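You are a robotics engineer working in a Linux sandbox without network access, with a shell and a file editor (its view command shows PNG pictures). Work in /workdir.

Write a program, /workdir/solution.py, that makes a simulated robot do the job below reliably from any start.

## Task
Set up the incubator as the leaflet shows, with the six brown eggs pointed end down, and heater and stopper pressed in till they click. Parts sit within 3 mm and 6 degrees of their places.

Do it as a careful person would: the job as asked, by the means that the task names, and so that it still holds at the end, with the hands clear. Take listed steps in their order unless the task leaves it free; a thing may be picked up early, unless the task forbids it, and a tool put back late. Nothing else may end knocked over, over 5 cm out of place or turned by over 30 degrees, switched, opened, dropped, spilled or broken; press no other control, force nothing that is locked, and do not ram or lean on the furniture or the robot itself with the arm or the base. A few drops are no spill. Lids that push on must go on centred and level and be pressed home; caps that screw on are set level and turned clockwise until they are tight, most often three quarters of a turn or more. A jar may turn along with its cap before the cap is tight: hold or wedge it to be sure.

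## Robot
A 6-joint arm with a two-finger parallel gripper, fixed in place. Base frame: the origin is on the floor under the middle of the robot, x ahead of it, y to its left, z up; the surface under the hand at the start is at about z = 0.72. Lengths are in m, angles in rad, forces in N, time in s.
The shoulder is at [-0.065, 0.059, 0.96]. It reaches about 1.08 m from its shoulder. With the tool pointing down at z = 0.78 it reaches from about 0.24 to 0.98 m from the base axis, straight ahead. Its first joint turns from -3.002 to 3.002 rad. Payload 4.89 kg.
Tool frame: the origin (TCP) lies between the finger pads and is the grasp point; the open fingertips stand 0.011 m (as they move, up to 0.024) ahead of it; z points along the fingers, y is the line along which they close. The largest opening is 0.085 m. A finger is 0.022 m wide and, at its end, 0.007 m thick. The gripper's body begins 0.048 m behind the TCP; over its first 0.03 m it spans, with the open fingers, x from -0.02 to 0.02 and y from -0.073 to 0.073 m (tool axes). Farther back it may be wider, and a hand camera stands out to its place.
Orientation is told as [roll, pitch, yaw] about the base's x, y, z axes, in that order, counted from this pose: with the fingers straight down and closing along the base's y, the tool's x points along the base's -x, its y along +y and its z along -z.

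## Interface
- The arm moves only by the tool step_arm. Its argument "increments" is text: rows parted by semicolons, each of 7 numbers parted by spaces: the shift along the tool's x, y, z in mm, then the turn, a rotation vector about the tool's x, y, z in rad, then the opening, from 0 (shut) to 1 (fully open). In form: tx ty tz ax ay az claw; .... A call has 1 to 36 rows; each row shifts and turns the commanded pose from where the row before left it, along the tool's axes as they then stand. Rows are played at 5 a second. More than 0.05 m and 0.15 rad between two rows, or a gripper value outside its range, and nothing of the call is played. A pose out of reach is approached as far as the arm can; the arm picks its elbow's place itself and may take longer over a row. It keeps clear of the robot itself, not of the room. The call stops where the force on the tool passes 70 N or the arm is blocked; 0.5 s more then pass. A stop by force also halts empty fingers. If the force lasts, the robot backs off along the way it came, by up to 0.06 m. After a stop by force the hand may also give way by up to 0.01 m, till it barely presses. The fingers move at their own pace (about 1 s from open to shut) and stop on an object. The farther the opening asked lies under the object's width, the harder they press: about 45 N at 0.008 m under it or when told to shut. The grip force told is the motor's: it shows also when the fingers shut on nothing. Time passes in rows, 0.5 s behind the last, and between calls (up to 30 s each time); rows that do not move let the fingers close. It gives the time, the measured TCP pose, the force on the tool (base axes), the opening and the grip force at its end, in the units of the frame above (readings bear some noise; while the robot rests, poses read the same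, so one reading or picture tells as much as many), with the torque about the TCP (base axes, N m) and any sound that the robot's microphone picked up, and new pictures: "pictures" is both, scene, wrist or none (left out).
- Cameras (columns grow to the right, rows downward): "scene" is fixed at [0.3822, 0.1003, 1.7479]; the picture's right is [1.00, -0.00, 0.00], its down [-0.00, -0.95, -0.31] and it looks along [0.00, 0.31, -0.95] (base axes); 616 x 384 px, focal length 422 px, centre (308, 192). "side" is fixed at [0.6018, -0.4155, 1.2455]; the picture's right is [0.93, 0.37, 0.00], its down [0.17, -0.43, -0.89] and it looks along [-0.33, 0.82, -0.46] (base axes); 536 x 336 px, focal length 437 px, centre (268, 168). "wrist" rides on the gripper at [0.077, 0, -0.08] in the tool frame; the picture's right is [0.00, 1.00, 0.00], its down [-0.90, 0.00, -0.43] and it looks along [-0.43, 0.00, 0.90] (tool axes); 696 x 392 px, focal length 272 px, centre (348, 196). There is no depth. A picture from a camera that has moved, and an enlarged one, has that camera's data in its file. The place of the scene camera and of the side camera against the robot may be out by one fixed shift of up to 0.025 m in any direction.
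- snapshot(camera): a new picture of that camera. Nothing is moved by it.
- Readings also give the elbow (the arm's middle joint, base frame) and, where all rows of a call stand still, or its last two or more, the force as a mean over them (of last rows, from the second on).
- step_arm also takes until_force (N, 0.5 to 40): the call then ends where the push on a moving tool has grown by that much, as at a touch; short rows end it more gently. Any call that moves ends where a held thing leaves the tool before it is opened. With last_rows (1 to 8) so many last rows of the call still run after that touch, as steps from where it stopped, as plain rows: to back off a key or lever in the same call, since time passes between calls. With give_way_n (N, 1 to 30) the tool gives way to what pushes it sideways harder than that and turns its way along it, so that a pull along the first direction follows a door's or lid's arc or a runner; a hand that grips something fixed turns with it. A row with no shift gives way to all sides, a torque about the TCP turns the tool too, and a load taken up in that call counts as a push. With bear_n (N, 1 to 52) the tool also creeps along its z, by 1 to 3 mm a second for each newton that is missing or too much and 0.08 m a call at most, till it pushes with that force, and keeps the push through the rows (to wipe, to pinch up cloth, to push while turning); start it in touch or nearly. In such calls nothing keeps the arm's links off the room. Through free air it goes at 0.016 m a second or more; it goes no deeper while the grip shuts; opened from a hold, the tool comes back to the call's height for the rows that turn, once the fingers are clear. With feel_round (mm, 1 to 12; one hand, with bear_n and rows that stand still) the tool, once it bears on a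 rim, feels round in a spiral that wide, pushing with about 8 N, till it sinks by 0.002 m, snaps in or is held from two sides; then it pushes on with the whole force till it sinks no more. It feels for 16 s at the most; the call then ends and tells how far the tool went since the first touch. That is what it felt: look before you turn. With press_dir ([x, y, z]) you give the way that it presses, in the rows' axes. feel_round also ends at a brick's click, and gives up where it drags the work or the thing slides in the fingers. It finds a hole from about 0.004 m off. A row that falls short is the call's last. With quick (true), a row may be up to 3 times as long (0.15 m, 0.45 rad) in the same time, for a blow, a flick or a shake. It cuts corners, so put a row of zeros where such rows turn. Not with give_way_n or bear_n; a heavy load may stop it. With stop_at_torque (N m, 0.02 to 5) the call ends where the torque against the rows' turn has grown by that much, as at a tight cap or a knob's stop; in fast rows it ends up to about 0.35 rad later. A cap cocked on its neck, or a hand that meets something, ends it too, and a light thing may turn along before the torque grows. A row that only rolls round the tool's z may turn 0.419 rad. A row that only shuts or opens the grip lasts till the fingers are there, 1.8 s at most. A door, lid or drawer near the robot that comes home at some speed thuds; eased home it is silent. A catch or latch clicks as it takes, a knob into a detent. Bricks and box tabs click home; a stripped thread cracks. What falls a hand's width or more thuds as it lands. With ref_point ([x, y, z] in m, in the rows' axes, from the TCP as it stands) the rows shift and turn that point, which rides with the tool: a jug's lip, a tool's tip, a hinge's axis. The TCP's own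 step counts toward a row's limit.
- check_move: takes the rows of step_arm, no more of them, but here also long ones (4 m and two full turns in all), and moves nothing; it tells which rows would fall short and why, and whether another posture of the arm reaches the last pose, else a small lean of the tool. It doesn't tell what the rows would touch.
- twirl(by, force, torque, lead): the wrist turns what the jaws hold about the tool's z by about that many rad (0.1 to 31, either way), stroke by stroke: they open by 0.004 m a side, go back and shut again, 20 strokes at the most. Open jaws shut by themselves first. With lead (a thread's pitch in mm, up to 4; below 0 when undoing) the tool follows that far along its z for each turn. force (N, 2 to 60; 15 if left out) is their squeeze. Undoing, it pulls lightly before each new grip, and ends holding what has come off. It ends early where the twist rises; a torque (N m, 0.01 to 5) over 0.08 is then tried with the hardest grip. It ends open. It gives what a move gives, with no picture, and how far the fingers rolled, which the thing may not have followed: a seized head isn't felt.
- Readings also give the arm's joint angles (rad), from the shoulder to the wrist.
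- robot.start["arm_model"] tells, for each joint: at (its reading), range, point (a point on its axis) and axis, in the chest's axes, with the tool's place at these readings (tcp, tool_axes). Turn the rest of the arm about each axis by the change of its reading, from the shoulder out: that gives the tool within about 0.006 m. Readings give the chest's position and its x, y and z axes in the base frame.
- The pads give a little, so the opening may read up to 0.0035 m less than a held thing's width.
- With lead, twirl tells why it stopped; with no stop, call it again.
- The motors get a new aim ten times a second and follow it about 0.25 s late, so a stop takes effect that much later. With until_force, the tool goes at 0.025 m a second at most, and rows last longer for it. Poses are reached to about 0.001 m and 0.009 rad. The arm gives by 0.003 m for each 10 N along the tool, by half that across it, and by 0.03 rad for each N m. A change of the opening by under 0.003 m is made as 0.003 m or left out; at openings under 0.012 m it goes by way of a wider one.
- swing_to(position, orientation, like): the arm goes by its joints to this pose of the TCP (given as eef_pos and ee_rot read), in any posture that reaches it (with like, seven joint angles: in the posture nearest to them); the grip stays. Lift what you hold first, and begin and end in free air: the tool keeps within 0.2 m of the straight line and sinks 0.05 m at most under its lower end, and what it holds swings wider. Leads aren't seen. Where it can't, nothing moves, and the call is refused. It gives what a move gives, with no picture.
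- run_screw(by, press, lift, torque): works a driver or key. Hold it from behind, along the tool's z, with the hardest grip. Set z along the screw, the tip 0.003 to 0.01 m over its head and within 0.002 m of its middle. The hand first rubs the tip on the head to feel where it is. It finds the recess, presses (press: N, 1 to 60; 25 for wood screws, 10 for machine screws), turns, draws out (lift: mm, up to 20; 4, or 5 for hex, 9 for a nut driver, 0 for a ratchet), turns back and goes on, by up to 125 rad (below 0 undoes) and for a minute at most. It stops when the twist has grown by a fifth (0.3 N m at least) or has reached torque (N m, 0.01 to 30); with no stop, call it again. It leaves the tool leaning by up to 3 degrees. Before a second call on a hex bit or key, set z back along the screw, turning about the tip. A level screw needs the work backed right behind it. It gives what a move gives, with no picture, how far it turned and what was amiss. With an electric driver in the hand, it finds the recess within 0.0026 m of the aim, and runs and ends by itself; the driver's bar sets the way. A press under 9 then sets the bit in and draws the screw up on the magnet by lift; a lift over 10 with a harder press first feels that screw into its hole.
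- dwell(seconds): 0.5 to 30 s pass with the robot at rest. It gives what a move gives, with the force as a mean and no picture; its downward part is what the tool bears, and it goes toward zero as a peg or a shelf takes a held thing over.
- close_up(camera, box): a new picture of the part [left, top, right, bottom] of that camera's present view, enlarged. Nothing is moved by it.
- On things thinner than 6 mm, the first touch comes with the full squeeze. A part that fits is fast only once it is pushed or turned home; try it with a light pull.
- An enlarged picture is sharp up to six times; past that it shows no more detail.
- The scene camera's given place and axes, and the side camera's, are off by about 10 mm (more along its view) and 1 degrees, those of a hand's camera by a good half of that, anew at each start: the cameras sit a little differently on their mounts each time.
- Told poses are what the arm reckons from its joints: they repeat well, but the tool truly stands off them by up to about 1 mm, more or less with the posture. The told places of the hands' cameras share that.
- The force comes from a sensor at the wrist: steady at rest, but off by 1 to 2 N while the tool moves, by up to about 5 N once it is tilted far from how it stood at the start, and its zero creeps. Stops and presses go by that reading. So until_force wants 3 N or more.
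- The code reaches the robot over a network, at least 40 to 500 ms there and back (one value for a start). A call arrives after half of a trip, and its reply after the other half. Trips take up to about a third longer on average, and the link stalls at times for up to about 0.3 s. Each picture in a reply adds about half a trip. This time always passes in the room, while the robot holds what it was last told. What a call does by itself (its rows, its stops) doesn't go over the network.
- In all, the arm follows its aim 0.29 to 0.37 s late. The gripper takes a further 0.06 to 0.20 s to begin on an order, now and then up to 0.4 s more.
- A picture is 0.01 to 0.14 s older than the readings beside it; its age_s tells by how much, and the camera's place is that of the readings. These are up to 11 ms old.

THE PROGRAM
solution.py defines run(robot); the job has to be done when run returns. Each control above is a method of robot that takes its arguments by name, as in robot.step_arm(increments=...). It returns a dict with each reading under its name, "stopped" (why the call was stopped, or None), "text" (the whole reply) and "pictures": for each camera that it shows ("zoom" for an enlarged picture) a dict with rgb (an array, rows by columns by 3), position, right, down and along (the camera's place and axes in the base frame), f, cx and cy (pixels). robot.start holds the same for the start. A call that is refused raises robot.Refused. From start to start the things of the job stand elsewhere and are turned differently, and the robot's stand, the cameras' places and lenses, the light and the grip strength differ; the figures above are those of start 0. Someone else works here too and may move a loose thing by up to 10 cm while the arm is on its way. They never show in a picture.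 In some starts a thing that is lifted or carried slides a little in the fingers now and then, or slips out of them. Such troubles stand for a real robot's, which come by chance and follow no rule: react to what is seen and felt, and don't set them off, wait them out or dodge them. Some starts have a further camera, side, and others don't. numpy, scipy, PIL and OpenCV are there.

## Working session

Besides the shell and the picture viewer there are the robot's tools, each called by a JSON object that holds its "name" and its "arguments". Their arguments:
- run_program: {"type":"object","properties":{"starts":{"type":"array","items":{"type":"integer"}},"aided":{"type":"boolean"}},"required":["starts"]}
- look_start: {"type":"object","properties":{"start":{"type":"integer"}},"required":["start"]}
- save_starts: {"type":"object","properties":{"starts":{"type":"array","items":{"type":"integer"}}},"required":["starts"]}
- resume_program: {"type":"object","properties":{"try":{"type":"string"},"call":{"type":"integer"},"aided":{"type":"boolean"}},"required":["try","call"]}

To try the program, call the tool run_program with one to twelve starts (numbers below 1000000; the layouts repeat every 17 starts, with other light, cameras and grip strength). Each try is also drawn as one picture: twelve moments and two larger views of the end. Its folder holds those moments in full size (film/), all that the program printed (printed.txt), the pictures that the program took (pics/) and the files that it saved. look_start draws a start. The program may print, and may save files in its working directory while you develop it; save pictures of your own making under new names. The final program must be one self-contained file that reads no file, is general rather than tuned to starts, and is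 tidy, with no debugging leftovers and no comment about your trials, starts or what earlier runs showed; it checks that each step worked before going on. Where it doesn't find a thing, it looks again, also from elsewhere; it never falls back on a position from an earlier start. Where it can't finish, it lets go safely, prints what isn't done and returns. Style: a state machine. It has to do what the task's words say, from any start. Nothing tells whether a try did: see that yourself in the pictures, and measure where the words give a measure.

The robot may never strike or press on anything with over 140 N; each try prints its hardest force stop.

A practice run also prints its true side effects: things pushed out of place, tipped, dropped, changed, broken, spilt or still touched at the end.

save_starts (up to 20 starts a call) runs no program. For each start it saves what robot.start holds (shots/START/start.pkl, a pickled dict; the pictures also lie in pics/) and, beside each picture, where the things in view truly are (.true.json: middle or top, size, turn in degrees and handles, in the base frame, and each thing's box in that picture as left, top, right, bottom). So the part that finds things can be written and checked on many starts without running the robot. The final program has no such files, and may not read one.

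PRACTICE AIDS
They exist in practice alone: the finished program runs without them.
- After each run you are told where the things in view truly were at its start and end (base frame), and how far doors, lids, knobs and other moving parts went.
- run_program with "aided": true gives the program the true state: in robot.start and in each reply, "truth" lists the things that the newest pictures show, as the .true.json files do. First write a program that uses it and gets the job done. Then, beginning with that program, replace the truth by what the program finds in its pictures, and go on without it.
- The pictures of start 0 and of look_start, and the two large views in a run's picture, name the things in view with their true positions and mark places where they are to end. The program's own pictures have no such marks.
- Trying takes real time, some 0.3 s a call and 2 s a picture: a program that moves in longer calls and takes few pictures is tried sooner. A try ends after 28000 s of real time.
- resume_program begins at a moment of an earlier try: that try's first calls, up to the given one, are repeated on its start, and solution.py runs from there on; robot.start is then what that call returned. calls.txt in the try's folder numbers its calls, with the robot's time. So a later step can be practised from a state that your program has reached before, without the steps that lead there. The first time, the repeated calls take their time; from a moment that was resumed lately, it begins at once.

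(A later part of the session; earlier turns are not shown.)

{"name": "run_program", "arguments": {"starts": [6], "aided": true}}

```text
start 6: the program ran to its end; ended at 25 s after 16 calls; force stops 0; side effects: none; picture: runs/010_start6/film.png
truly, at the start (base frame, m): incubator base middle [0.634, 0.481, 0.744], turned -45.0 degrees; blue water pot middle [0.489, 0.405, 0.73], turned -135.0 degrees; blue water pot middle [0.533, 0.332, 0.73], turned -61.0 degrees; stem thermometer middle [0.301, 0.563, 0.737], turned -119.0 degrees; brown egg middle [0.584, 0.273, 0.747], turned -110.0 degrees; brown egg middle [0.697, 0.337, 0.755], turned -45.0 degrees; clear dome middle [0.501, 0.713, 0.77], turned -44.0 degrees; brown egg middle [0.743, 0.291, 0.755], turned -45.0 degrees; brown egg middle [0.719, 0.109, 0.747], turned 118.0 degrees; white egg carrier middle [0.865, 0.427, 0.74], turned -46.0 degrees; brown egg middle [0.877, 0.232, 0.747], turned -48.0 degrees; black drive shaft middle [0.497, 0.515, 0.761], turned -45.0 degrees; brown egg middle [0.697, 0.244, 0.755], turned -45.0 degrees; yellow heater middle [0.371, 0.503, 0.739], turned 92.0 degrees; blue filler stopper middle [0.257, 0.619, 0.73], turned -121.0 degrees; iron hoop middle [0.274, 0.751, 0.73], turned -45.0 degrees
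truly, at the end (base frame, m): incubator base middle [0.634, 0.481, 0.744], turned -45.0 degrees; blue water pot middle [0.489, 0.405, 0.73], turned -135.0 degrees; blue water pot middle [0.533, 0.332, 0.73], turned -61.0 degrees; stem thermometer middle [0.301, 0.563, 0.737], turned -119.0 degrees; brown egg middle [0.584, 0.273, 0.747], turned -110.0 degrees; brown egg middle [0.697, 0.337, 0.755], turned -45.0 degrees; clear dome middle [0.501, 0.713, 0.77], turned -44.0 degrees; brown egg middle [0.743, 0.291, 0.755], turned -45.0 degrees; brown egg middle [0.719, 0.109, 0.747], turned 118.0 degrees; white egg carrier middle [0.865, 0.427, 0.74], turned -46.0 degrees; brown egg middle [0.877, 0.232, 0.747], turned -48.0 degrees; black drive shaft middle [0.497, 0.515, 0.761], turned -45.0 degrees; brown egg middle [0.697, 0.244, 0.755], turned -45.0 degrees; yellow heater middle [0.371, 0.503, 0.739], turned 92.0 degrees; blue filler stopper middle [0.257, 0.619, 0.73], turned -121.0 degrees; iron hoop middle [0.274, 0.751, 0.73], turned -45.0 degrees
Motion.ARRIVED [651.01 495.82 953.36] [ 0.79 -0.42 -0.76] 0.0
Motion.ARRIVED [714.31 438.43 936.77] [ 0.29 -0.23 -0.47] 0.0
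Motion.ARRIVED [584.66 429.47 933.22] [-0.16 -0.07  0.28] 0.0
Motion.ARRIVED [594.1  562.85 936.77] [ 0.4  -0.55 -0.17] 0.0
cal 0.9695817490494296 [ 0.53 -1.06  0.25] -44.80118118776509 0.18631309914596922 [-1.8  -0.76  7.27] [ 0.02 -0.46 -0.06]
Motion.ARRIVED 0.0 [ 1.06  0.08 -0.79]
Motion.ARRIVED 0.0 [-0.59 -0.07 -0.39]
Motion.ARRIVED 0.0 [ 0.04 -0.59 -0.19]
Motion.ARRIVED 0.0 [ 1.46 -0.61  0.11]
```

```bash
cd /workdir && ls -la && wc -l src/*.py dev/*.py
```

```text
total 13152
drwxr-xr-x  8 agent agent    4096 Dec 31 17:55 .
drwxr-xr-x 22 root  root     4096 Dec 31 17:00 ..
drwxr-xr-x  2 agent agent    4096 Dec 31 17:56 dev
-rw-r--r--  1 agent agent     458 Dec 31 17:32 lay.py
-rw-r--r--  1 agent agent 1274424 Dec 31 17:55 m.png
-rw-r--r--  1 agent agent 3569168 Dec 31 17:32 m_scene0.png
-rw-r--r--  1 agent agent 2873580 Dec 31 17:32 m_scene1.png
-rw-r--r--  1 agent agent 2803879 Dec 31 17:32 m_side0.png
-rw-r--r--  1 agent agent 2514344 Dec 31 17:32 m_side1.png
-rw-r--r--  1 agent agent  329872 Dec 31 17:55 o.png
-rw-r--r--  1 agent agent     471 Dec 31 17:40 p.pkl
-rw-r--r--  1 agent agent     760 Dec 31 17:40 p0.pkl
drwxr-xr-x  2 agent agent    4096 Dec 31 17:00 pics
drwxr-xr-x  9 agent agent    4096 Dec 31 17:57 runs
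drwxr-xr-x 45 agent agent    4096 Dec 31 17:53 shots
-rw-r--r--  1 agent agent   34327 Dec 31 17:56 solution.py
drwxr-xr-x  2 agent agent    4096 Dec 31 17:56 src
drwxr-xr-x  3 agent agent    4096 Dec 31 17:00 start0
-rw-r--r--  1 agent agent     583 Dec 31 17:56 t.py
  158 src/1_geometry.py
  168 src/2_parts.py
  183 src/3_hand.py
  221 src/4_vision.py
   30 dev/collect.py
   87 dev/meas.py
   12 dev/mont.py
   15 dev/x1.py
   16 dev/x2.py
   18 dev/x3.py
   23 dev/x4.py
   51 dev/xlib.py
  982 total
```

```bash
cd /workdir && cat src/1_geometry.py src/2_parts.py
```

```text
"""Set up the egg incubator as its leaflet shows.

Order of work: two water pots, drive shaft, egg carrier, six eggs, dome, heater,
thermometer, filler stopper.  Each part is found by colour and outline, measured by
fitting its edges in close-ups of the hand camera, set into its seat with guarded
moves and then looked at again.

Lengths are in mm, angles in degrees and forces in N.  A pose is a 4 x 4 matrix.
"""
from collections import Counter
from dataclasses import dataclass, field
from enum import Enum, auto
from functools import lru_cache
from typing import Callable

import cv2
import numpy as np
from numpy.linalg import inv, norm
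from scipy.spatial.transform import Rotation


# --------------------------------------------------------------------------- geometry

UP = np.array([0.0, 0.0, 1.0])


def sin(degrees):
    return np.sin(np.radians(degrees))


def cos(degrees):
    return np.cos(np.radians(degrees))


def wrap(degrees, period=360.0):
    return (degrees + period / 2) % period - period / 2


def bearing(vector):
    return np.degrees(np.arctan2(vector[1], vector[0]))


def unit(vectors):
    return vectors / (norm(vectors, axis=-1, keepdims=True) + 1e-12)


def pose(position=(0, 0, 0), rotation=np.eye(3)):
    matrix = np.eye(4)
    matrix[:3, :3], matrix[:3, 3] = rotation, position
    return matrix


def shift(x=0.0, y=0.0, z=0.0):
    return pose((x, y, z))


def turn(x=0.0, y=0.0, z=0.0):
    """The pose turned by this rotation vector."""
    return pose(rotation=cv2.Rodrigues(np.radians([float(x), y, z]))[0])


def turn_vector(matrix):
    return Rotation.from_matrix(matrix[:3, :3]).as_rotvec(degrees=True)


def swing(start, end):
    """The shortest turn that takes one direction into another."""
    axis = np.cross(start, end)
    angle = np.degrees(np.arctan2(norm(axis), np.dot(start, end)))
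    return turn(*(unit(axis) * angle if norm(axis) > 1e-9 else (angle, 0, 0)))


def apply(matrix, points):
    return np.asarray(points, float) @ matrix[:3, :3].T + matrix[:3, 3]


def place(matrix):
    return matrix[:3, 3]


def yaw(matrix):
    """The heading of a pose once its z axis is swung upright."""
    return bearing((swing(matrix[:3, 2], UP) @ matrix)[:3, 0])


def angle_between(a, b):
    return np.degrees(np.arccos(np.clip(np.dot(unit(a), unit(b)), -1, 1)))


def tilt(matrix):
    return angle_between(matrix[:3, 2], UP)


def circle(radius, z, centre=(0, 0), count=32, span=(0, 360)):
    angles = np.linspace(*span, count, endpoint=span != (0, 360))
    return np.c_[centre[0] + radius * cos(angles), centre[1] + radius * sin(angles), np.full(count, z)]


def segment(start, end, count=6, trim=0.15):
    return np.array(start) + np.linspace(trim, 1 - trim, count)[:, None] * (np.array(end) - start)


def polygon(corners, count=6, trim=0.15):
    return [segment(a, b, count, trim) for a, b in zip(corners, np.roll(corners, -1, axis=0))]


def rectangle(half_x, half_y, z, centre=(0, 0)):
    return np.array([(centre[0] + i * half_x, centre[1] + j * half_y, z)
                     for i, j in ((-1, -1), (1, -1), (1, 1), (-1, 1))], float)


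def hexagon(across_flats, z):
    return circle(across_flats / 2 / cos(30), z, count=6, span=(30, 330))


def ring(outer, low, high, inner=0.0, centre=(0, 0), rounding=0.0):
    """A tube or, without an inner radius, a cylinder along z."""
    return (*centre, inner or -outer - 1e3, outer, low, high, rounding)


def block(xs, ys, zs):
    return [sum(span) / 2 for span in (xs, ys, zs)] + [abs(span[1] - span[0]) / 2 for span in (xs, ys, zs)]


class Solid:
    """A body made of rings and blocks, for clearance, occlusion and silhouettes."""

    def __init__(self, rings=(), blocks=()):
        self.rings = np.array(rings, float).reshape(-1, 7)
        self.blocks = np.array(blocks, float).reshape(-1, 6)
        self.hulls = [self._ring_hull(*row) for row in self.rings]
        self.hulls += [np.vstack([rectangle(a, b, z + side * c, (x, y)) for side in (-1, 1)])
                       for x, y, z, a, b, c in self.blocks]
        self.corners = np.vstack(self.hulls)
        self.middle = (self.corners.min(0) + self.corners.max(0)) / 2
        self.radius = norm(self.corners - self.middle, axis=1).max()

    @staticmethod
    def _ring_hull(x, y, _inner, outer, low, high, rounding):
        arcs = (0, 30, 60, 85) if rounding else (0,)
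        return np.vstack([circle(outer + rounding * cos(arc), end + side * rounding * sin(arc), (x, y), 20)
                          for end, side in ((low, -1), (high, 1)) for arc in arcs])

    def distance(self, points):
        """Signed distance of points, given in the body's frame."""
        best = np.full(len(points), np.inf)
        if len(self.rings):
            x, y, inner, outer, low, high, rounding = self.rings.T
            rho = np.hypot(points[:, :1] - x, points[:, 1:2] - y)
            across = np.maximum(inner - rho, rho - outer)
            along = np.maximum(low - points[:, 2:], points[:, 2:] - high)
            outside = np.hypot(np.maximum(across, 0), np.maximum(along, 0))
            best = (outside + np.minimum(np.maximum(across, along), 0) - rounding).min(1)
        if len(self.blocks):
            x, y, z = (np.abs(points[:, k:k + 1] - self.blocks[:, k]) - self.blocks[:, k + 3] for k in range(3))
            outside = np.sqrt(np.maximum(x, 0) ** 2 + np.maximum(y, 0) ** 2 + np.maximum(z, 0) ** 2)
            best = np.minimum(best, (outside + np.minimum(np.maximum(np.maximum(x, y), z), 0)).min(1))
        return best


# --------------------------------------------------------------------------- the parts

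LIGHTER, DARKER, ANY = 1.0, -1.0, 0.0     # how the inside of an edge differs from its outside
BLUER, YELLOWER = np.array([-1.0, 0.0, 1.0]), np.array([1.0, 0.6, -1.6])


@dataclass
class Grip:
    """Where the fingers take a part: across its z axis, with no fingertip below floor."""
    width: float
    floor: float
    squeeze: float = 6.0
    sides: tuple = ()           # headings of the tool round the axis; none given means any
    leans: tuple = (0,)


@dataclass(eq=False)
class Part:
    """The shape and look of a kind of thing, in its own frame."""
    name: str
    solid: Solid
    colour: str
    bulges: list                # (points of a convex piece, sense): its silhouette is an edge
    creases: list = ()          # (curve, sense): edges that show from above
    count: int = 1
    period: float = 0.0         # the turn about z that leaves it alike; 0 for a round part
    rests: tuple = (np.eye(4),)  # how it may stand or lie on the table
    grips: tuple = ()
    hides_itself: bool = True

    def edges(self, eye):
        curves = [(contour(points, eye), sense) for points, sense in self.bulges]
        return curves + [(curve, sense) for curve, sense in self.creases if eye[2] > curve[0, 2] + 10]


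@dataclass(eq=False)
class Thing:
    """A part as it was last seen, and whether it has been put into its seat."""
    part: Part
    at: np.ndarray
    seated: bool = False

    @property
    def middle(self):
        return apply(self.at, self.part.solid.middle)

    @property
    def body(self):
        return self.part.solid, self.at


def contour(points, eye, count=64):
    """Evenly spread points on the silhouette of a convex point set, counter-clockwise as seen."""
    local = (points - eye) @ swing(UP, unit(eye - points.mean(0)))[:3, :3]
    flat = (1000 * local[:, :2] / -local[:, 2:]).astype(np.float32)
    order = cv2.convexHull(flat, returnPoints=False).ravel()
    order = np.r_[order, order[0]]
    run = np.r_[0, np.cumsum(norm(np.diff(flat[order], axis=0), axis=1))]
    spots = (np.arange(count) + 0.5) / count * run[-1]
    return np.stack([np.interp(spots, run, points[order, k]) for k in range(3)], 1)


def lathe(*profile):
    return np.vstack([circle(radius, z, count=48) for radius, z in profile])


def rim(outer, inner, z, centre=(0, 0), count=24):
    """The two edges of a ring's bright top."""
    return [(circle(outer, z, centre, count), LIGHTER), (circle(inner, z, centre, count), DARKER)]


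def sides(corners, sense, count=6):
    return [(line, sense) for line in polygon(corners, count)]


POT_SEATS = [(-48.0, 0.0), (48.0, 0.0)]
FILLER_NECK = (30.0, -122.0)
CUPS = [(60 * cos(angle), 60 * sin(angle)) for angle in range(0, 360, 60)]
STAND_RINGS = [(x, y) for x in (-66, 0, 66) for y in (-33, 33)]
SHAFT_POST, SPARE_POST = (85.0, 28.0), (10.0, 10.0)
ANY_LEAN = tuple(range(-75, 76, 15))
FLAT = turn(y=90)

BASE = Part(
    "base", colour="yellow", period=360,
    solid=Solid([ring(100, 0, 12), ring(100, 0, 37, 86), ring(100, 0, 46, 96), ring(13, 0, 36, 6.5),
                 ring(11.1, 30, 48, 8.1, FILLER_NECK)],
                [block((-55, 55), (-140, -100), (0, 39))]),
    bulges=[],
    creases=[*rim(100, 95.9, 46, count=72), (circle(85.7, 37, count=72), DARKER), (circle(13, 36.2, count=24), ANY),
             *sides(hexagon(12.5, 36.2), DARKER, 3), *rim(11.1, 8.1, 48, FILLER_NECK),
             *[edge for seat in POT_SEATS for edge in sides(rectangle(20.55, 31.55, 18.3, seat), LIGHTER)],
             *[edge for seat in POT_SEATS for edge in sides(rectangle(18, 29, 18.3, seat), DARKER)]])

POT = Part(
    "water pot", colour="blue", count=2, period=180,
    solid=Solid(blocks=[block((-17, 17), (-28, 28), (0, 21))]),
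    bulges=[(np.vstack([circle(3, z, corner[:2], 16) for corner in rectangle(14, 25, 0) for z in (0.5, 20.6)]), BLUER)],
    creases=sides(rectangle(15.4, 26.3, 21), DARKER),
    grips=(Grip(34, 8, 3, (90, 270)), Grip(56, 8, 3, (0, 180))))

SHAFT = Part(
    "drive shaft", colour="black", period=60,
    solid=Solid([ring(6, 0, 70)]),
    bulges=[(np.vstack([hexagon(9.1, 0), hexagon(12, 1.5), hexagon(12, 68.5), hexagon(9.1, 70)]), DARKER)],
    creases=sides(hexagon(9.1, 70), LIGHTER, 4),
    grips=(Grip(12, 44, 7, tuple(range(30, 360, 60))),))

CARRIER = Part(
    "egg carrier", colour="white", period=60,
    solid=Solid([ring(83, 0, 4), ring(15, 0, 40, 6.5), *[ring(21.6, 0, 20, 18.5, cup) for cup in CUPS]]),
    bulges=[],
    creases=[(circle(83, 4, count=60), LIGHTER), (circle(15, 40, count=24), LIGHTER),
             *sides(hexagon(12.5, 40), DARKER, 3), *[edge for cup in CUPS for edge in rim(21.6, 18.5, 20, cup)]],
    grips=(Grip(30, 14, 8),))

EGG = Part(
    "egg", colour="brown", count=6,
    solid=Solid([ring(0, 22, 34, rounding=20.8)]), hides_itself=False,
    bulges=[(lathe(*[(20.8 * sin(t) * (1 - 0.1 * cos(t)), max(0, min(54.8, 27.4 - 27.9 * cos(t))))
                     for t in range(5, 180, 5)]), ANY)],
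    rests=(np.eye(4), pose((0, 0, 16)) @ turn(y=81)),
    grips=(Grip(41.4, 18.5, 2.5, leans=ANY_LEAN),))

DOME = Part(
    "dome", colour="glass",
    solid=Solid([ring(93, 0, 63), ring(78, 0, 70), ring(55, 0, 77), ring(36, 0, 83), ring(26.2, 0, 100)]),
    hides_itself=False, bulges=[],
    creases=[(circle(93, 62.2, count=72), ANY), (circle(26.2, 100, count=40), ANY), (circle(21.5, 100, count=40), ANY)],
    grips=(Grip(52.4, 87, 8),))

HEATER = Part(
    "heater", colour="yellow",
    solid=Solid([ring(28, 10, 32), ring(21, 0, 10)]),
    bulges=[(lathe((28, 10), (28, 32)), ANY)],
    creases=[(circle(28, 32, count=48), LIGHTER), (circle(5, 32, count=16), DARKER)],
    grips=(Grip(56, 12, 8),))

THERMOMETER = Part(
    "thermometer", colour="steel",
    solid=Solid([ring(17, 60, 72), ring(3, 0, 60)]),
    bulges=[(lathe((17, 60), (17, 72)), ANY), (lathe((1, 0), (3, 4), (3, 60)), ANY)],
    rests=(pose((0, 0, 17)) @ FLAT,),
    grips=(Grip(34, 55, 7, leans=ANY_LEAN),))

STOPPER = Part(
    "stopper", colour="blue",
    solid=Solid([ring(11, 8, 21), ring(8, 0, 8)]),
    bulges=[(lathe((11, 8), (11, 20), (10, 21)), BLUER)],
    creases=[(circle(10, 21, count=24), ANY)],
    grips=(Grip(22, 9.5, 8, leans=ANY_LEAN),))

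BOARD = Part(
    "parts board", colour="pale", period=360,
    solid=Solid([ring(15, 0, 30, 7.5, SHAFT_POST), ring(12, 0, 46, 3.5, SPARE_POST)],
                [block((-110, 110), (-55, 55), (0, 6))]),
    bulges=[],
    creases=[*sides(rectangle(110, 55, 6), LIGHTER, 16), (circle(15, 30, SHAFT_POST, 20), ANY),
             *rim(12, 3.5, 46, SPARE_POST, 16)])

STAND = Part(
    "egg stand", colour="pale", period=180,
    solid=Solid([ring(24, 0, 24, 18.5, centre) for centre in STAND_RINGS], [block((-95, 95), (-62.5, 62.5), (0, 8))]),
    bulges=[],
    creases=[*sides(rectangle(95, 62.5, 8), LIGHTER, 12),
             *[edge for centre in STAND_RINGS for edge in rim(24, 18.5, 24, centre, 20)]])
```

```bash
cd /workdir && cat src/3_hand.py src/4_vision.py
```

```text
# ------------------------------------------------------------------------ arm and hand

DOWN = turn(y=180)          # the tool's axes with the fingers straight down, at zero yaw
FULL_OPENING = 85.0
PAD_HALF_WIDTH = 11.0
FINGER_LINK = 57.15


def tip_length(opening):
    """How far the fingertips stand ahead of the TCP; the fingers move on an arc."""
    return FINGER_LINK * np.sqrt(1 - (opening / 2 / FINGER_LINK - sin(5.5)) ** 2) - 32.6


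def finger_blocks(opening):
    half, tip = opening / 2, tip_length(opening)
    elbow = 63 + 0.13 * opening
    slabs = [(11, half, half + 7, tip - 7, tip), (11, half, half + 13.5, tip - 39, tip - 7),
             (14, half, half + 22, tip - 45, tip - 39), (15, half, half + 32, tip - 55, tip - 45),
             (18, half, (half + 32 + elbow) / 2 + 3, tip - 72, tip - 55), (18, 0, elbow, -100, tip - 72)]
    return [block((-x, x), (side * near, side * far), (back, front))
            for x, near, far, back, front in slabs for side in (-1, 1)]


@lru_cache(maxsize=None)
def gripper(opening):
    """The hand as the camera on it sees it, for an opening in whole mm."""
    return Solid(blocks=finger_blocks(opening) + [block((-20, 20), (-35, 35), (-100, -48))])


@lru_cache(maxsize=None)
def gripper_skin(opening):
    """Points on the fingers, the body and the camera, in the tool's frame."""
    points = [circle(42, z, count=16) for z in range(-240, -80, 20)]
    camera = block((45, 100), (-25, 25), (-115, -72))
    for x, y, z, a, b, c in [*gripper(opening).blocks, camera]:
        pitch = 5.6 if z > -20 else 13
        axes = [np.linspace(-half, half, int(np.ceil(2 * half / pitch)) + 1) for half in (a, b, c)]
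        grid = np.stack(np.meshgrid(*axes), -1).reshape(-1, 3)
        points.append(grid[(np.abs(grid) > np.array([a, b, c]) - 1e-6).sum(1) >= (1 if z > -20 else 2)] + (x, y, z))
    return np.vstack(points)


class Arm:
    """Closed-form postures of the arm, from the model that the robot tells."""

    def __init__(self, start):
        model = start["arm_model"]
        points = 1000 * (np.array(model["point"]) + start["chest position"])
        tcp = 1000 * (np.array(model["tcp"]) + start["chest position"])
        left, roll = unit(np.array(model["axis"][1])), unit(np.array(model["axis"][6]))
        wrist = points[6] + roll * np.dot(points[5] - points[6], roll)

        def in_plane(vector):
            return norm(vector - left * np.dot(vector, left))

        self.shoulder = points[0]
        self.stretch = in_plane(points[3] - points[1]) + in_plane(points[4] - points[3])
        self.wrist_link = in_plane(wrist - points[4])
        self.wrist_offset = np.dot(wrist - points[4], left)
        self.side = np.dot(wrist - self.shoulder, left)
        self.tool_length = norm(tcp - wrist)

    def heading(self, point):
        """The first joint's angle that brings the wrist to this point."""
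        ray = (point - self.shoulder)[:2]
        return bearing(ray) - np.degrees(np.arcsin(min(1.0, self.side / norm(ray))))

    def posture(self, tool):
        """The wrist's joints, and the strain of the posture: 0 is easy, over 1 not to be had."""
        wrist = place(tool) - self.tool_length * tool[:3, 2]
        heading = self.heading(wrist)
        left = np.array([-sin(heading), cos(heading), 0])
        link = unit(np.cross(tool[:3, 2], left))
        joint = wrist - self.wrist_link * link
        span = norm(joint - self.side * left - self.shoulder)
        roll = np.degrees(np.arctan2(np.dot(link, tool[:3, 1]), -np.dot(link, tool[:3, 0])))
        strain = max(0.0, (span - self.stretch + 40) / 37, (260 - span) / 70, (abs(roll) - 110) / 45,
                     (abs(angle_between(tool[:3, 2], left) - 90) - 45) / 25)
        return np.array([wrist, joint, joint - self.wrist_offset * left]), strain

    def lean_and_twist(self, tool):
        """The tool's lean from upright and its yaw, counted so that the last joint stays in range."""
        lean = swing(-UP, tool[:3, 2])
        heading = self.heading(place(tool))
        return turn_vector(lean), heading + wrap(bearing((inv(lean) @ tool @ DOWN)[:3, 0]) - heading)

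    def line(self, start, end, step, angle=7.5):
        """Poses along the straight way from start (left out) to end."""
        (lean_0, twist_0), (lean_1, twist_1) = self.lean_and_twist(start), self.lean_and_twist(end)
        turning = np.hypot(norm(lean_1 - lean_0), twist_1 - twist_0) + 0.3 * norm(lean_1 - lean_0)
        count = int(max(1, np.ceil(norm(place(end) - place(start)) / step), np.ceil(turning / angle)))
        return [pose(place(start) + share * (place(end) - place(start)))
                @ turn(*(lean_0 + share * (lean_1 - lean_0))) @ turn(z=twist_0 + share * (twist_1 - twist_0)) @ DOWN
                for share in np.arange(1, count + 1) / count]


class Motion(Enum):
    ARRIVED = auto()
    TOUCHED = auto()
    SHORT = auto()
    LOST = auto()


class Hand:
    """Moves the tool to absolute poses and keeps its latest readings."""

    def __init__(self, robot):
        self.robot = robot
        self.arm = Arm(robot.start)
        self.clicks = 0
        self._read(robot.start)
        self.aim = self.pose.copy()
        self.asked = min(FULL_OPENING, self.opening)

    def _read(self, reply):
        rotation = Rotation.from_euler("xyz", reply["ee_rot"]).as_matrix()
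        self.pose = pose(1000 * np.array(reply["eef_pos"]), rotation) @ DOWN
        self.opening = 1000 * reply["gripper_width"]
        self.squeeze = reply["finger_force"]
        self.force = np.array(reply["force"])
        self.clicks += "click" in reply["text"]

    def _rows(self, poses):
        rows = []
        for before, after in zip([self.aim, *poses], poses):
            step = inv(before) @ after
            numbers = [*place(step), *np.radians(turn_vector(step)), self.asked / FULL_OPENING]
            rows.append(" ".join(f"{number:.5f}" for number in numbers))
        return "; ".join(rows)

    def follow(self, poses, **options):
        """Play one row for each pose."""
        for first in range(0, len(poses), 36):
            batch = poses[first:first + 36]
            reply = self.robot.step_arm(increments=self._rows(batch), **options)
            self._read(reply)
            if reply["stopped"] or "out of reach" in reply["text"] or "bear_n" in options:
                self.aim = self.pose.copy()
                why = reply["stopped"] or ""
                if "force" in why or "blocked" in why:
                    return Motion.TOUCHED
                if why:
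                    return Motion.LOST
                return Motion.ARRIVED if "bear_n" in options else Motion.SHORT
            self.aim = batch[-1].copy()
            if norm(self.force) < 6:
                self._trim_aim()
        return Motion.ARRIVED

    def _trim_aim(self):
        """Keep the reckoned aim within the motors' resolution of the measured pose."""
        offset = np.clip(place(self.aim) - place(self.pose), -0.7, 0.7)
        angles = np.clip(turn_vector(self.aim @ inv(self.pose)), -0.33, 0.33)
        self.aim = pose(place(self.pose) + offset, (turn(*angles) @ self.pose)[:3, :3])

    def path(self, stops, step, angle=7.5):
        return [p for start, end in zip([self.aim, *stops], stops) for p in self.arm.line(start, end, step, angle)]

    def move(self, *stops, step=45.0, **options):
        return self.follow(self.path(stops, step), **options)

    def can_reach(self, *stops):
        poses = self.path(stops, 150, 30)[:36]
        try:
            return "every row is in reach" in self.robot.check_move(increments=self._rows(poses))["text"]
        except self.robot.Refused:
            return False

    def centre(self, goal, point=(0, 0, 0), tolerance=0.6):
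        """Go to a nearby pose and take out what is left of the error at a point that rides with the tool."""
        motion = self.move(goal, step=10)
        for _ in range(2):
            error = apply(goal, point) - apply(self.pose, point)
            if motion is not Motion.ARRIVED or norm(error[:2]) < tolerance:
                break
            motion = self.follow([pose(0.8 * error) @ self.aim])
        return motion

    def grip(self, opening):
        self.asked = float(np.clip(opening, 0, FULL_OPENING))
        return self.follow([self.aim] * 3)


# ---------------------------------------------------------------------------- pictures

class View:
    """One picture.  Its camera stands at frame @ mount; hand is the gripper as a Thing, if it shows."""

    def __init__(self, picture, frame, mount=np.eye(4), hand=None):
        self.rgb = np.asarray(picture["rgb"], np.float32)
        self.smooth = cv2.GaussianBlur(self.rgb, (0, 0), 0.9)
        self.size = np.array(self.rgb.shape[1::-1])
        self.focal = picture["f"]
        self.centre = np.array([picture["cx"], picture["cy"]]) - 0.5
        self.frame, self.camera, self.hand = frame, frame @ mount, hand

    @property
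    def eye(self):
        return place(self.camera)

    def project(self, points):
        local = (points - self.eye) @ self.camera[:3, :3]
        return self.centre + self.focal * local[..., :2] / np.maximum(local[..., 2:], 1.0)

    def scale(self, point):
        """Pixels for each mm at this point."""
        return self.focal / max(1.0, np.dot(point - self.eye, self.camera[:3, 2]))

    def shows(self, pixels, margin=2):
        return ((pixels > margin) & (pixels < self.size - 1 - margin)).all(-1)

    def sample(self, image, pixels):
        pixels = pixels.astype(np.float32)
        return cv2.remap(image, pixels[..., 0], pixels[..., 1], cv2.INTER_LINEAR, borderMode=cv2.BORDER_REPLICATE)


def told_frame(picture):
    axes = np.array([picture["right"], picture["down"], picture["along"]]).T
    return pose(1000 * np.array(picture["position"]), Rotation.from_matrix(axes).as_matrix())


class Eye:
    """The camera on the hand.  Its mount is counted from the TCP, along the camera's told axes."""

    def __init__(self, robot, hand):
        self.robot, self.hand = robot, hand
        self.lens = robot.start["pictures"]["wrist"]
        told = told_frame(self.lens)
        self.axes = pose(rotation=(inv(hand.pose) @ told)[:3, :3])
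        self.mount = pose((place(told) - place(hand.pose)) @ told[:3, :3])

    @property
    def on_tool(self):
        return self.axes @ self.mount

    def view(self, picture):
        frame = pose(place(self.hand.pose), told_frame(picture)[:3, :3])
        return View(picture, frame, self.mount, (gripper(round(self.hand.opening)), self.hand.pose))

    def snapshot(self):
        return self.view(self.robot.snapshot(camera="wrist")["pictures"]["wrist"])

    def close_up(self, points):
        """An enlarged picture that just holds these points."""
        size = np.array(np.shape(self.lens["rgb"])[1::-1])
        local = apply(inv(self.hand.pose @ self.on_tool), points)
        pixels = np.clip(size / 2 + self.lens["f"] * local[:, :2] / np.maximum(local[:, 2:], 1.0), 0, size)
        half = size / 2 * np.clip((np.ptp(pixels, axis=0) / size).max(), 1 / 6, 0.99)
        middle = np.clip((pixels.min(0) + pixels.max(0)) / 2, half, size - half)
        box = [int(value) for value in (*(middle - half), *(middle + half))]
        return self.view(self.robot.close_up(camera="wrist", box=box)["pictures"]["zoom"])

    def looking_at(self, point, distance, heading, slant=0.0, lean=0.0):
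        """The tool's pose, leaning forward by lean, from which the camera sees a point slant from the vertical."""
        rotation = turn(z=heading) @ turn(y=-lean) @ DOWN
        ray = np.array([sin(slant) * cos(heading), sin(slant) * sin(heading), -cos(slant)])
        return pose(point - distance * ray - apply(rotation, place(self.on_tool))) @ rotation


# ------------------------------------------------------------------------ edge fitting

def in_sight(points, eye, own, others):
    """Which points the eye sees past their own body and other bodies, each a (solid, pose) pair."""
    rays = unit(eye - points)
    clear = np.ones(len(points), bool)
    for (solid, at), margin in [(body, -0.4) for body in own] + [(body, 1.0) for body in others]:
        start, way = apply(inv(at), points), rays @ at[:3, :3]
        along = np.maximum(((solid.middle - start) * way).sum(1), 0)
        near = np.flatnonzero(clear & (norm(start + along[:, None] * way - solid.middle, axis=1) < solid.radius + 2))
        run = np.maximum(along[near] - solid.radius - 2, 1.5)
        for _ in range(24):
            if not len(near):
                break
            distance = solid.distance(start[near] + run[:, None] * way[near])
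            clear[near[distance < margin]] = False
            run = run + np.maximum(distance, 1.5)
            alive = (distance >= margin) & (run < along[near] + solid.radius)
            near, run = near[alive], run[alive]
    return clear


class Trace:
    """A part's visible edge points in one view, and the edges of the picture that go with them."""

    def __init__(self, part, at, view, others):
        self.view = view
        curves = part.edges(apply(inv(at), view.eye))
        points = np.vstack([curve for curve, _ in curves])
        tangents = np.vstack([np.gradient(curve, axis=0) for curve, _ in curves])
        senses = np.vstack([np.broadcast_to(sense, curve.shape) for curve, sense in curves])
        world = apply(at, points)
        keep = view.shows(view.project(world))
        own = [(part.solid, at)] if part.hides_itself else []
        keep[keep] = in_sight(world[keep], view.eye, own, [*others, *([view.hand] if view.hand else [])])
        self.share_seen = keep.mean()
        self.points, self.tangents, self.senses = points[keep], tangents[keep], senses[keep]
        self.scale = view.scale(apply(at, part.solid.middle))

    def strengths(self, at, span):
        """The strength of fitting edges along each point's normal, up to span pixels either way."""
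        self.pixels = self.view.project(apply(at, self.points))
        along = unit(self.view.project(apply(at, self.points + 0.01 * self.tangents)) - self.pixels)
        self.normals = np.c_[along[:, 1], -along[:, 0]]
        offsets = np.arange(-span - 2, span + 3)
        colours = self.view.sample(self.view.smooth, self.pixels[:, None] + offsets[:, None] * self.normals[:, None])
        change = colours[:, 2:] - colours[:, :-2]
        strength = norm(change, axis=2) / (colours[:, 1:-1].mean(2) + 40)
        return np.where((change * self.senses[:, None]).sum(2) < 0, 0, strength), offsets[1:-1]

    def slide(self, at, reach):
        """The shift in pixels, of up to reach mm, that lays the whole outline best on edges."""
        span = int(np.ceil(reach * self.scale))
        strength, offsets = self.strengths(at, int(1.42 * span) + 1)
        strength = cv2.blur(np.sqrt(np.clip(strength - 0.02, 0, 0.2)).astype(np.float32), (3, 1))
        steps = np.linspace(-span, span, min(2 * span + 1, 41))
        shifts = np.stack(np.meshgrid(steps, steps), -1).reshape(-1, 2)
        columns = np.rint(self.normals @ shifts.T - offsets[0]).astype(int)
        score = np.take_along_axis(strength, columns, 1).mean(0)
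        return shifts[np.argmax(score * (1 - 0.1 * (shifts ** 2).sum(1) / span ** 2))]

    def match(self, at, reach, slide=np.zeros(2)):
        """Pair each point with the most likely edge within reach mm."""
        spread = max(1.5, reach * self.scale)
        strength, offsets = self.strengths(at, int(np.ceil(spread + norm(slide))))
        before, middle, after = strength[:, :-2], strength[:, 1:-1], strength[:, 2:]
        miss = (offsets[1:-1] - (self.normals @ slide)[:, None]) / spread
        peaks = (middle >= after) & (middle > before) & (middle > 0.03) & (np.abs(miss) <= 1.3)
        score = peaks * np.sqrt(middle) * np.exp(-miss ** 2)
        rows, best = np.arange(len(score)), score.argmax(1)
        a, b, c = before[rows, best], middle[rows, best], after[rows, best]
        offset = offsets[1:-1][best] + np.clip(0.5 * (a - c) / np.minimum(a - 2 * b + c, -1e-9), -0.5, 0.5)
        self.targets = self.pixels + offset[:, None] * self.normals
        self.weights = peaks[rows, best] * np.minimum(1, b / 0.1)

    def misses(self, world):
        """How far the points lie off their edges, in mm, and the gradient of that."""
        view, axes = self.view, self.view.camera[:3, :3]
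        local = (world - view.eye) @ axes
        miss = ((view.project(world) - self.targets) * self.normals).sum(1)
        slope = np.c_[self.normals, -(self.normals * local[:, :2]).sum(1) / local[:, 2]] * view.focal / local[:, 2:]
        return miss / self.scale, slope @ axes.T / self.scale


@dataclass
class Fit:
    """A measured pose, the share of the part's visible edges that bear it out, and the share that was visible."""
    at: np.ndarray
    support: float = 0.0
    seen: float = 0.0
    mount: np.ndarray = None


def fit_edges(part, guess, views, leeway, reach=4.0, others=(), mount=None):
    """Refine a part's pose on the edges in some views.

    leeway says how far the guess may be out: (across, in height, in tilt, in yaw).  With
    mount, the mount of the hand's camera is refined along with it.  Each view is also let
    shift a little, as the arm stands slightly off its told poses.
    """
    across, height, lean, twist = leeway
    spreads = np.r_[across, across, height, np.radians([lean, lean, twist]), [0.25] * 3 * len(views)]
    if mount is not None:
        spreads = np.r_[spreads, [10.0] * 3, np.radians([2.0] * 3)]
    state, at = np.zeros(len(spreads)), guess
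    pivot = apply(guess, part.solid.middle)
    for stage, window in enumerate((max(1.0, 0.35 * reach), max(1.0, 0.2 * reach), 0.8, 0.5, 0.4)):
        drifts = state[6:6 + 3 * len(views)].reshape(-1, 3)
        if stage in (0, 1, 3):
            traces = [Trace(part, at, view, others) for view in views]
        live = [(k, trace) for k, trace in enumerate(traces) if len(trace.points) >= 8]
        if not live:
            return Fit(guess)
        for k, trace in live:
            drifted = pose(drifts[k]) @ at
            trace.match(drifted, window, trace.slide(drifted, reach) if stage == 0 else np.zeros(2))
        for softness in ((8, 3, 1, 0.5) if stage == 0 else (0.6, 0.3, 0.3)):
            normal, gradient = np.diag(spreads ** -2.0), state / spreads ** 2
            for k, trace in live:
                world = apply(at, trace.points)
                miss, slope = trace.misses(world + state[6 + 3 * k:9 + 3 * k])
                rows = np.zeros((len(world), len(state)))
                rows[:, :3] = rows[:, 6 + 3 * k:9 + 3 * k] = slope
                rows[:, 3:6] = np.cross(world - pivot - state[:3], slope)
                if mount is not None:
                    axes = trace.view.camera[:3, :3]
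                    rows[:, -6:] = -np.c_[slope @ axes, np.cross(world - trace.view.eye, slope) @ axes]
                soft = max(softness * window, 0.5 / trace.scale)
                weight = trace.weights / (1 + (miss / soft) ** 2) / (0.2 ** 2 + trace.scale ** -2 / 2)
                normal += rows.T @ (rows * weight[:, None])
                gradient += rows.T @ (miss * weight)
            state = state - np.linalg.solve(normal, gradient)
            at = pose(pivot + state[:3]) @ turn(*np.degrees(state[3:6])) @ pose(-pivot) @ guess
            if mount is not None:
                refined = mount @ pose(state[-6:-3]) @ turn(*np.degrees(state[-3:]))
                for view in views:
                    view.camera = view.frame @ refined
    hits = []
    for k, trace in live:
        miss, _ = trace.misses(apply(at, trace.points) + state[6 + 3 * k:9 + 3 * k])
        hits.append((trace.weights > 0) & (np.abs(miss) < max(0.35, 0.8 / trace.scale)))
    return Fit(at, np.concatenate(hits).mean(), np.mean([trace.share_seen for trace in traces]),
               None if mount is None else refined)
```

```bash
cd /workdir && cat dev/collect.py; cat lay.py; cat dev/mont.py
```

```text
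def run(robot):
    import pickle
    np.set_printoptions(precision=2,suppress=True,linewidth=200)
    hand=Hand(robot); eye=Eye(robot,hand); log=[]
    truth={}
    def note(t):
        for x in t: truth[(x['name'],tuple(x['centre']))]=x
    note(robot.start['truth'])
    b=[t for t in robot.start['truth'] if t['name']=='incubator base'][0]
    B=pose(np.array(b['centre'])*1000*[1,1,0]+[0,0,720])@turn(z=b['yaw'])@shift(y=20)
    def reach(T):
        for i in range(30):
            if hand.arm.posture(T)[1]<0.85: break
            d=unit((place(T)-hand.arm.shoulder)*[1,1,0]); T=pose(d*(-10 if norm(place(T)[:2])>600 else 10))@T
        return T
    def keep(tag,v):
        log.append(dict(tag=tag,rgb=v.rgb.astype(np.uint8),f=v.focal,cx=v.centre[0]+.5,cy=v.centre[1]+.5,frame=v.frame,hand=hand.pose,opening=hand.opening))
    y=yaw(B); views=[]
    for h,s,l in [(90,12,0),(15,-8,-18),(90,38,22),(165,-8,-18)]:
        T=reach(eye.looking_at(apply(B,(0,-15,30)),290,y+h,s,l)); m=hand.move(T); print(m,place(T),place(hand.pose)-place(T),hand.arm.posture(T)[1])
        v=eye.close_up(apply(B,np.vstack([circle(112,46),circle(22,48,FILLER_NECK)]))); keep('cal',v); views.append(v)
    f=fit_edges(BASE,B,views,(20,5,.2,10),reach=12,mount=eye.mount); f=fit_edges(BASE,f.at,views,(20,5,.2,10),reach=2,mount=f.mount)
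    print('cal',f.support,place(f.at)-place(B),yaw(f.at),tilt(f.at),place(inv(eye.mount)@f.mount),turn_vector(inv(eye.mount)@f.mount))
    m0=eye.mount; eye.mount=f.mount
    for x in (150,-40,-240,-440):
        T=reach(eye.looking_at(apply(B,(x,-50,0)),360,y)); m=hand.move(T); print(m,hand.arm.posture(T)[1],place(hand.pose)-place(T))
        r=robot.snapshot(camera='wrist'); note(r['truth']); keep('survey',eye.view(r['pictures']['wrist']))
    pickle.dump(dict(log=log,truth=list(truth.values()),mount=f.mount,mount0=m0,base=f.at,axes=eye.axes),open('data.pkl','wb'))
import json,glob,pickle
for s in range(17):
    seen={}
    for f in glob.glob(f'shots/{s}/pics/*.true.json'):
        for t in json.load(open(f))['things']:
            seen[(t['name'],tuple(t['centre']))]=t
    print('start',s)
    for k in sorted(seen):
        t=seen[k]; print('   ',t['name'],t['centre'],t['size'],t['yaw'],t['tilt'],t['foot_top_z'], {a:b for a,b in t.items() if a not in('name','centre','size','yaw','tilt','foot_top_z','box')} or '')
import sys,glob
from PIL import Image,ImageDraw
def mont(fs,out='/workdir/m.png',cols=2,scale=1.0):
    ims=[Image.open(f).convert('RGB') for f in fs]
    w=int(max(i.width for i in ims)*scale);h=int(max(i.height for i in ims)*scale)
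    W=Image.new('RGB',(w*cols,h*((len(ims)+cols-1)//cols)))
    for k,(i,f) in enumerate(zip(ims,fs)):
        i=i.resize((int(i.width*scale),int(i.height*scale)),Image.LANCZOS); ImageDraw.Draw(i).text((3,3),f.split('/')[-1][:24],fill=(255,255,0))
        W.paste(i,(w*(k%cols),h*(k//cols)))
    W.save(out)
if __name__=='__main__':
    mont(sys.argv[3:],cols=int(sys.argv[1]),scale=float(sys.argv[2]))
```

```bash
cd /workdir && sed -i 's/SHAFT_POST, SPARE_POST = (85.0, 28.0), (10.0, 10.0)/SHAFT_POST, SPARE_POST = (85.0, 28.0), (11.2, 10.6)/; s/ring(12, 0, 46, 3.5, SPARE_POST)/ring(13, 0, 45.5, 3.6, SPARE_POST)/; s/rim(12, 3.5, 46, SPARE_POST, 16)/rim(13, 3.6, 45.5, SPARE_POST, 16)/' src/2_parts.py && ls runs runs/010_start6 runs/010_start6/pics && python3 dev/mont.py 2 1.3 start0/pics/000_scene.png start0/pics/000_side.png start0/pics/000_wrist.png
```

```text
runs:
002_start0
004_start0
005_start0
006_start9
007_start0
008_start0
010_start6

runs/010_start6:
calls.txt
data.pkl
film
film.png
pics
printed.txt
solution.py

runs/010_start6/pics:
000_scene.json
000_scene.png
000_side.json
000_side.png
000_wrist.json
000_wrist.png
002_zoom.json
002_zoom.png
005_zoom.json
005_zoom.png
007_zoom.json
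007_zoom.png
010_zoom.json
010_zoom.png
013_wrist.json
013_wrist.png
015_wrist.json
015_wrist.png
017_wrist.json
017_wrist.png
020_wrist.json
020_wrist.png
```

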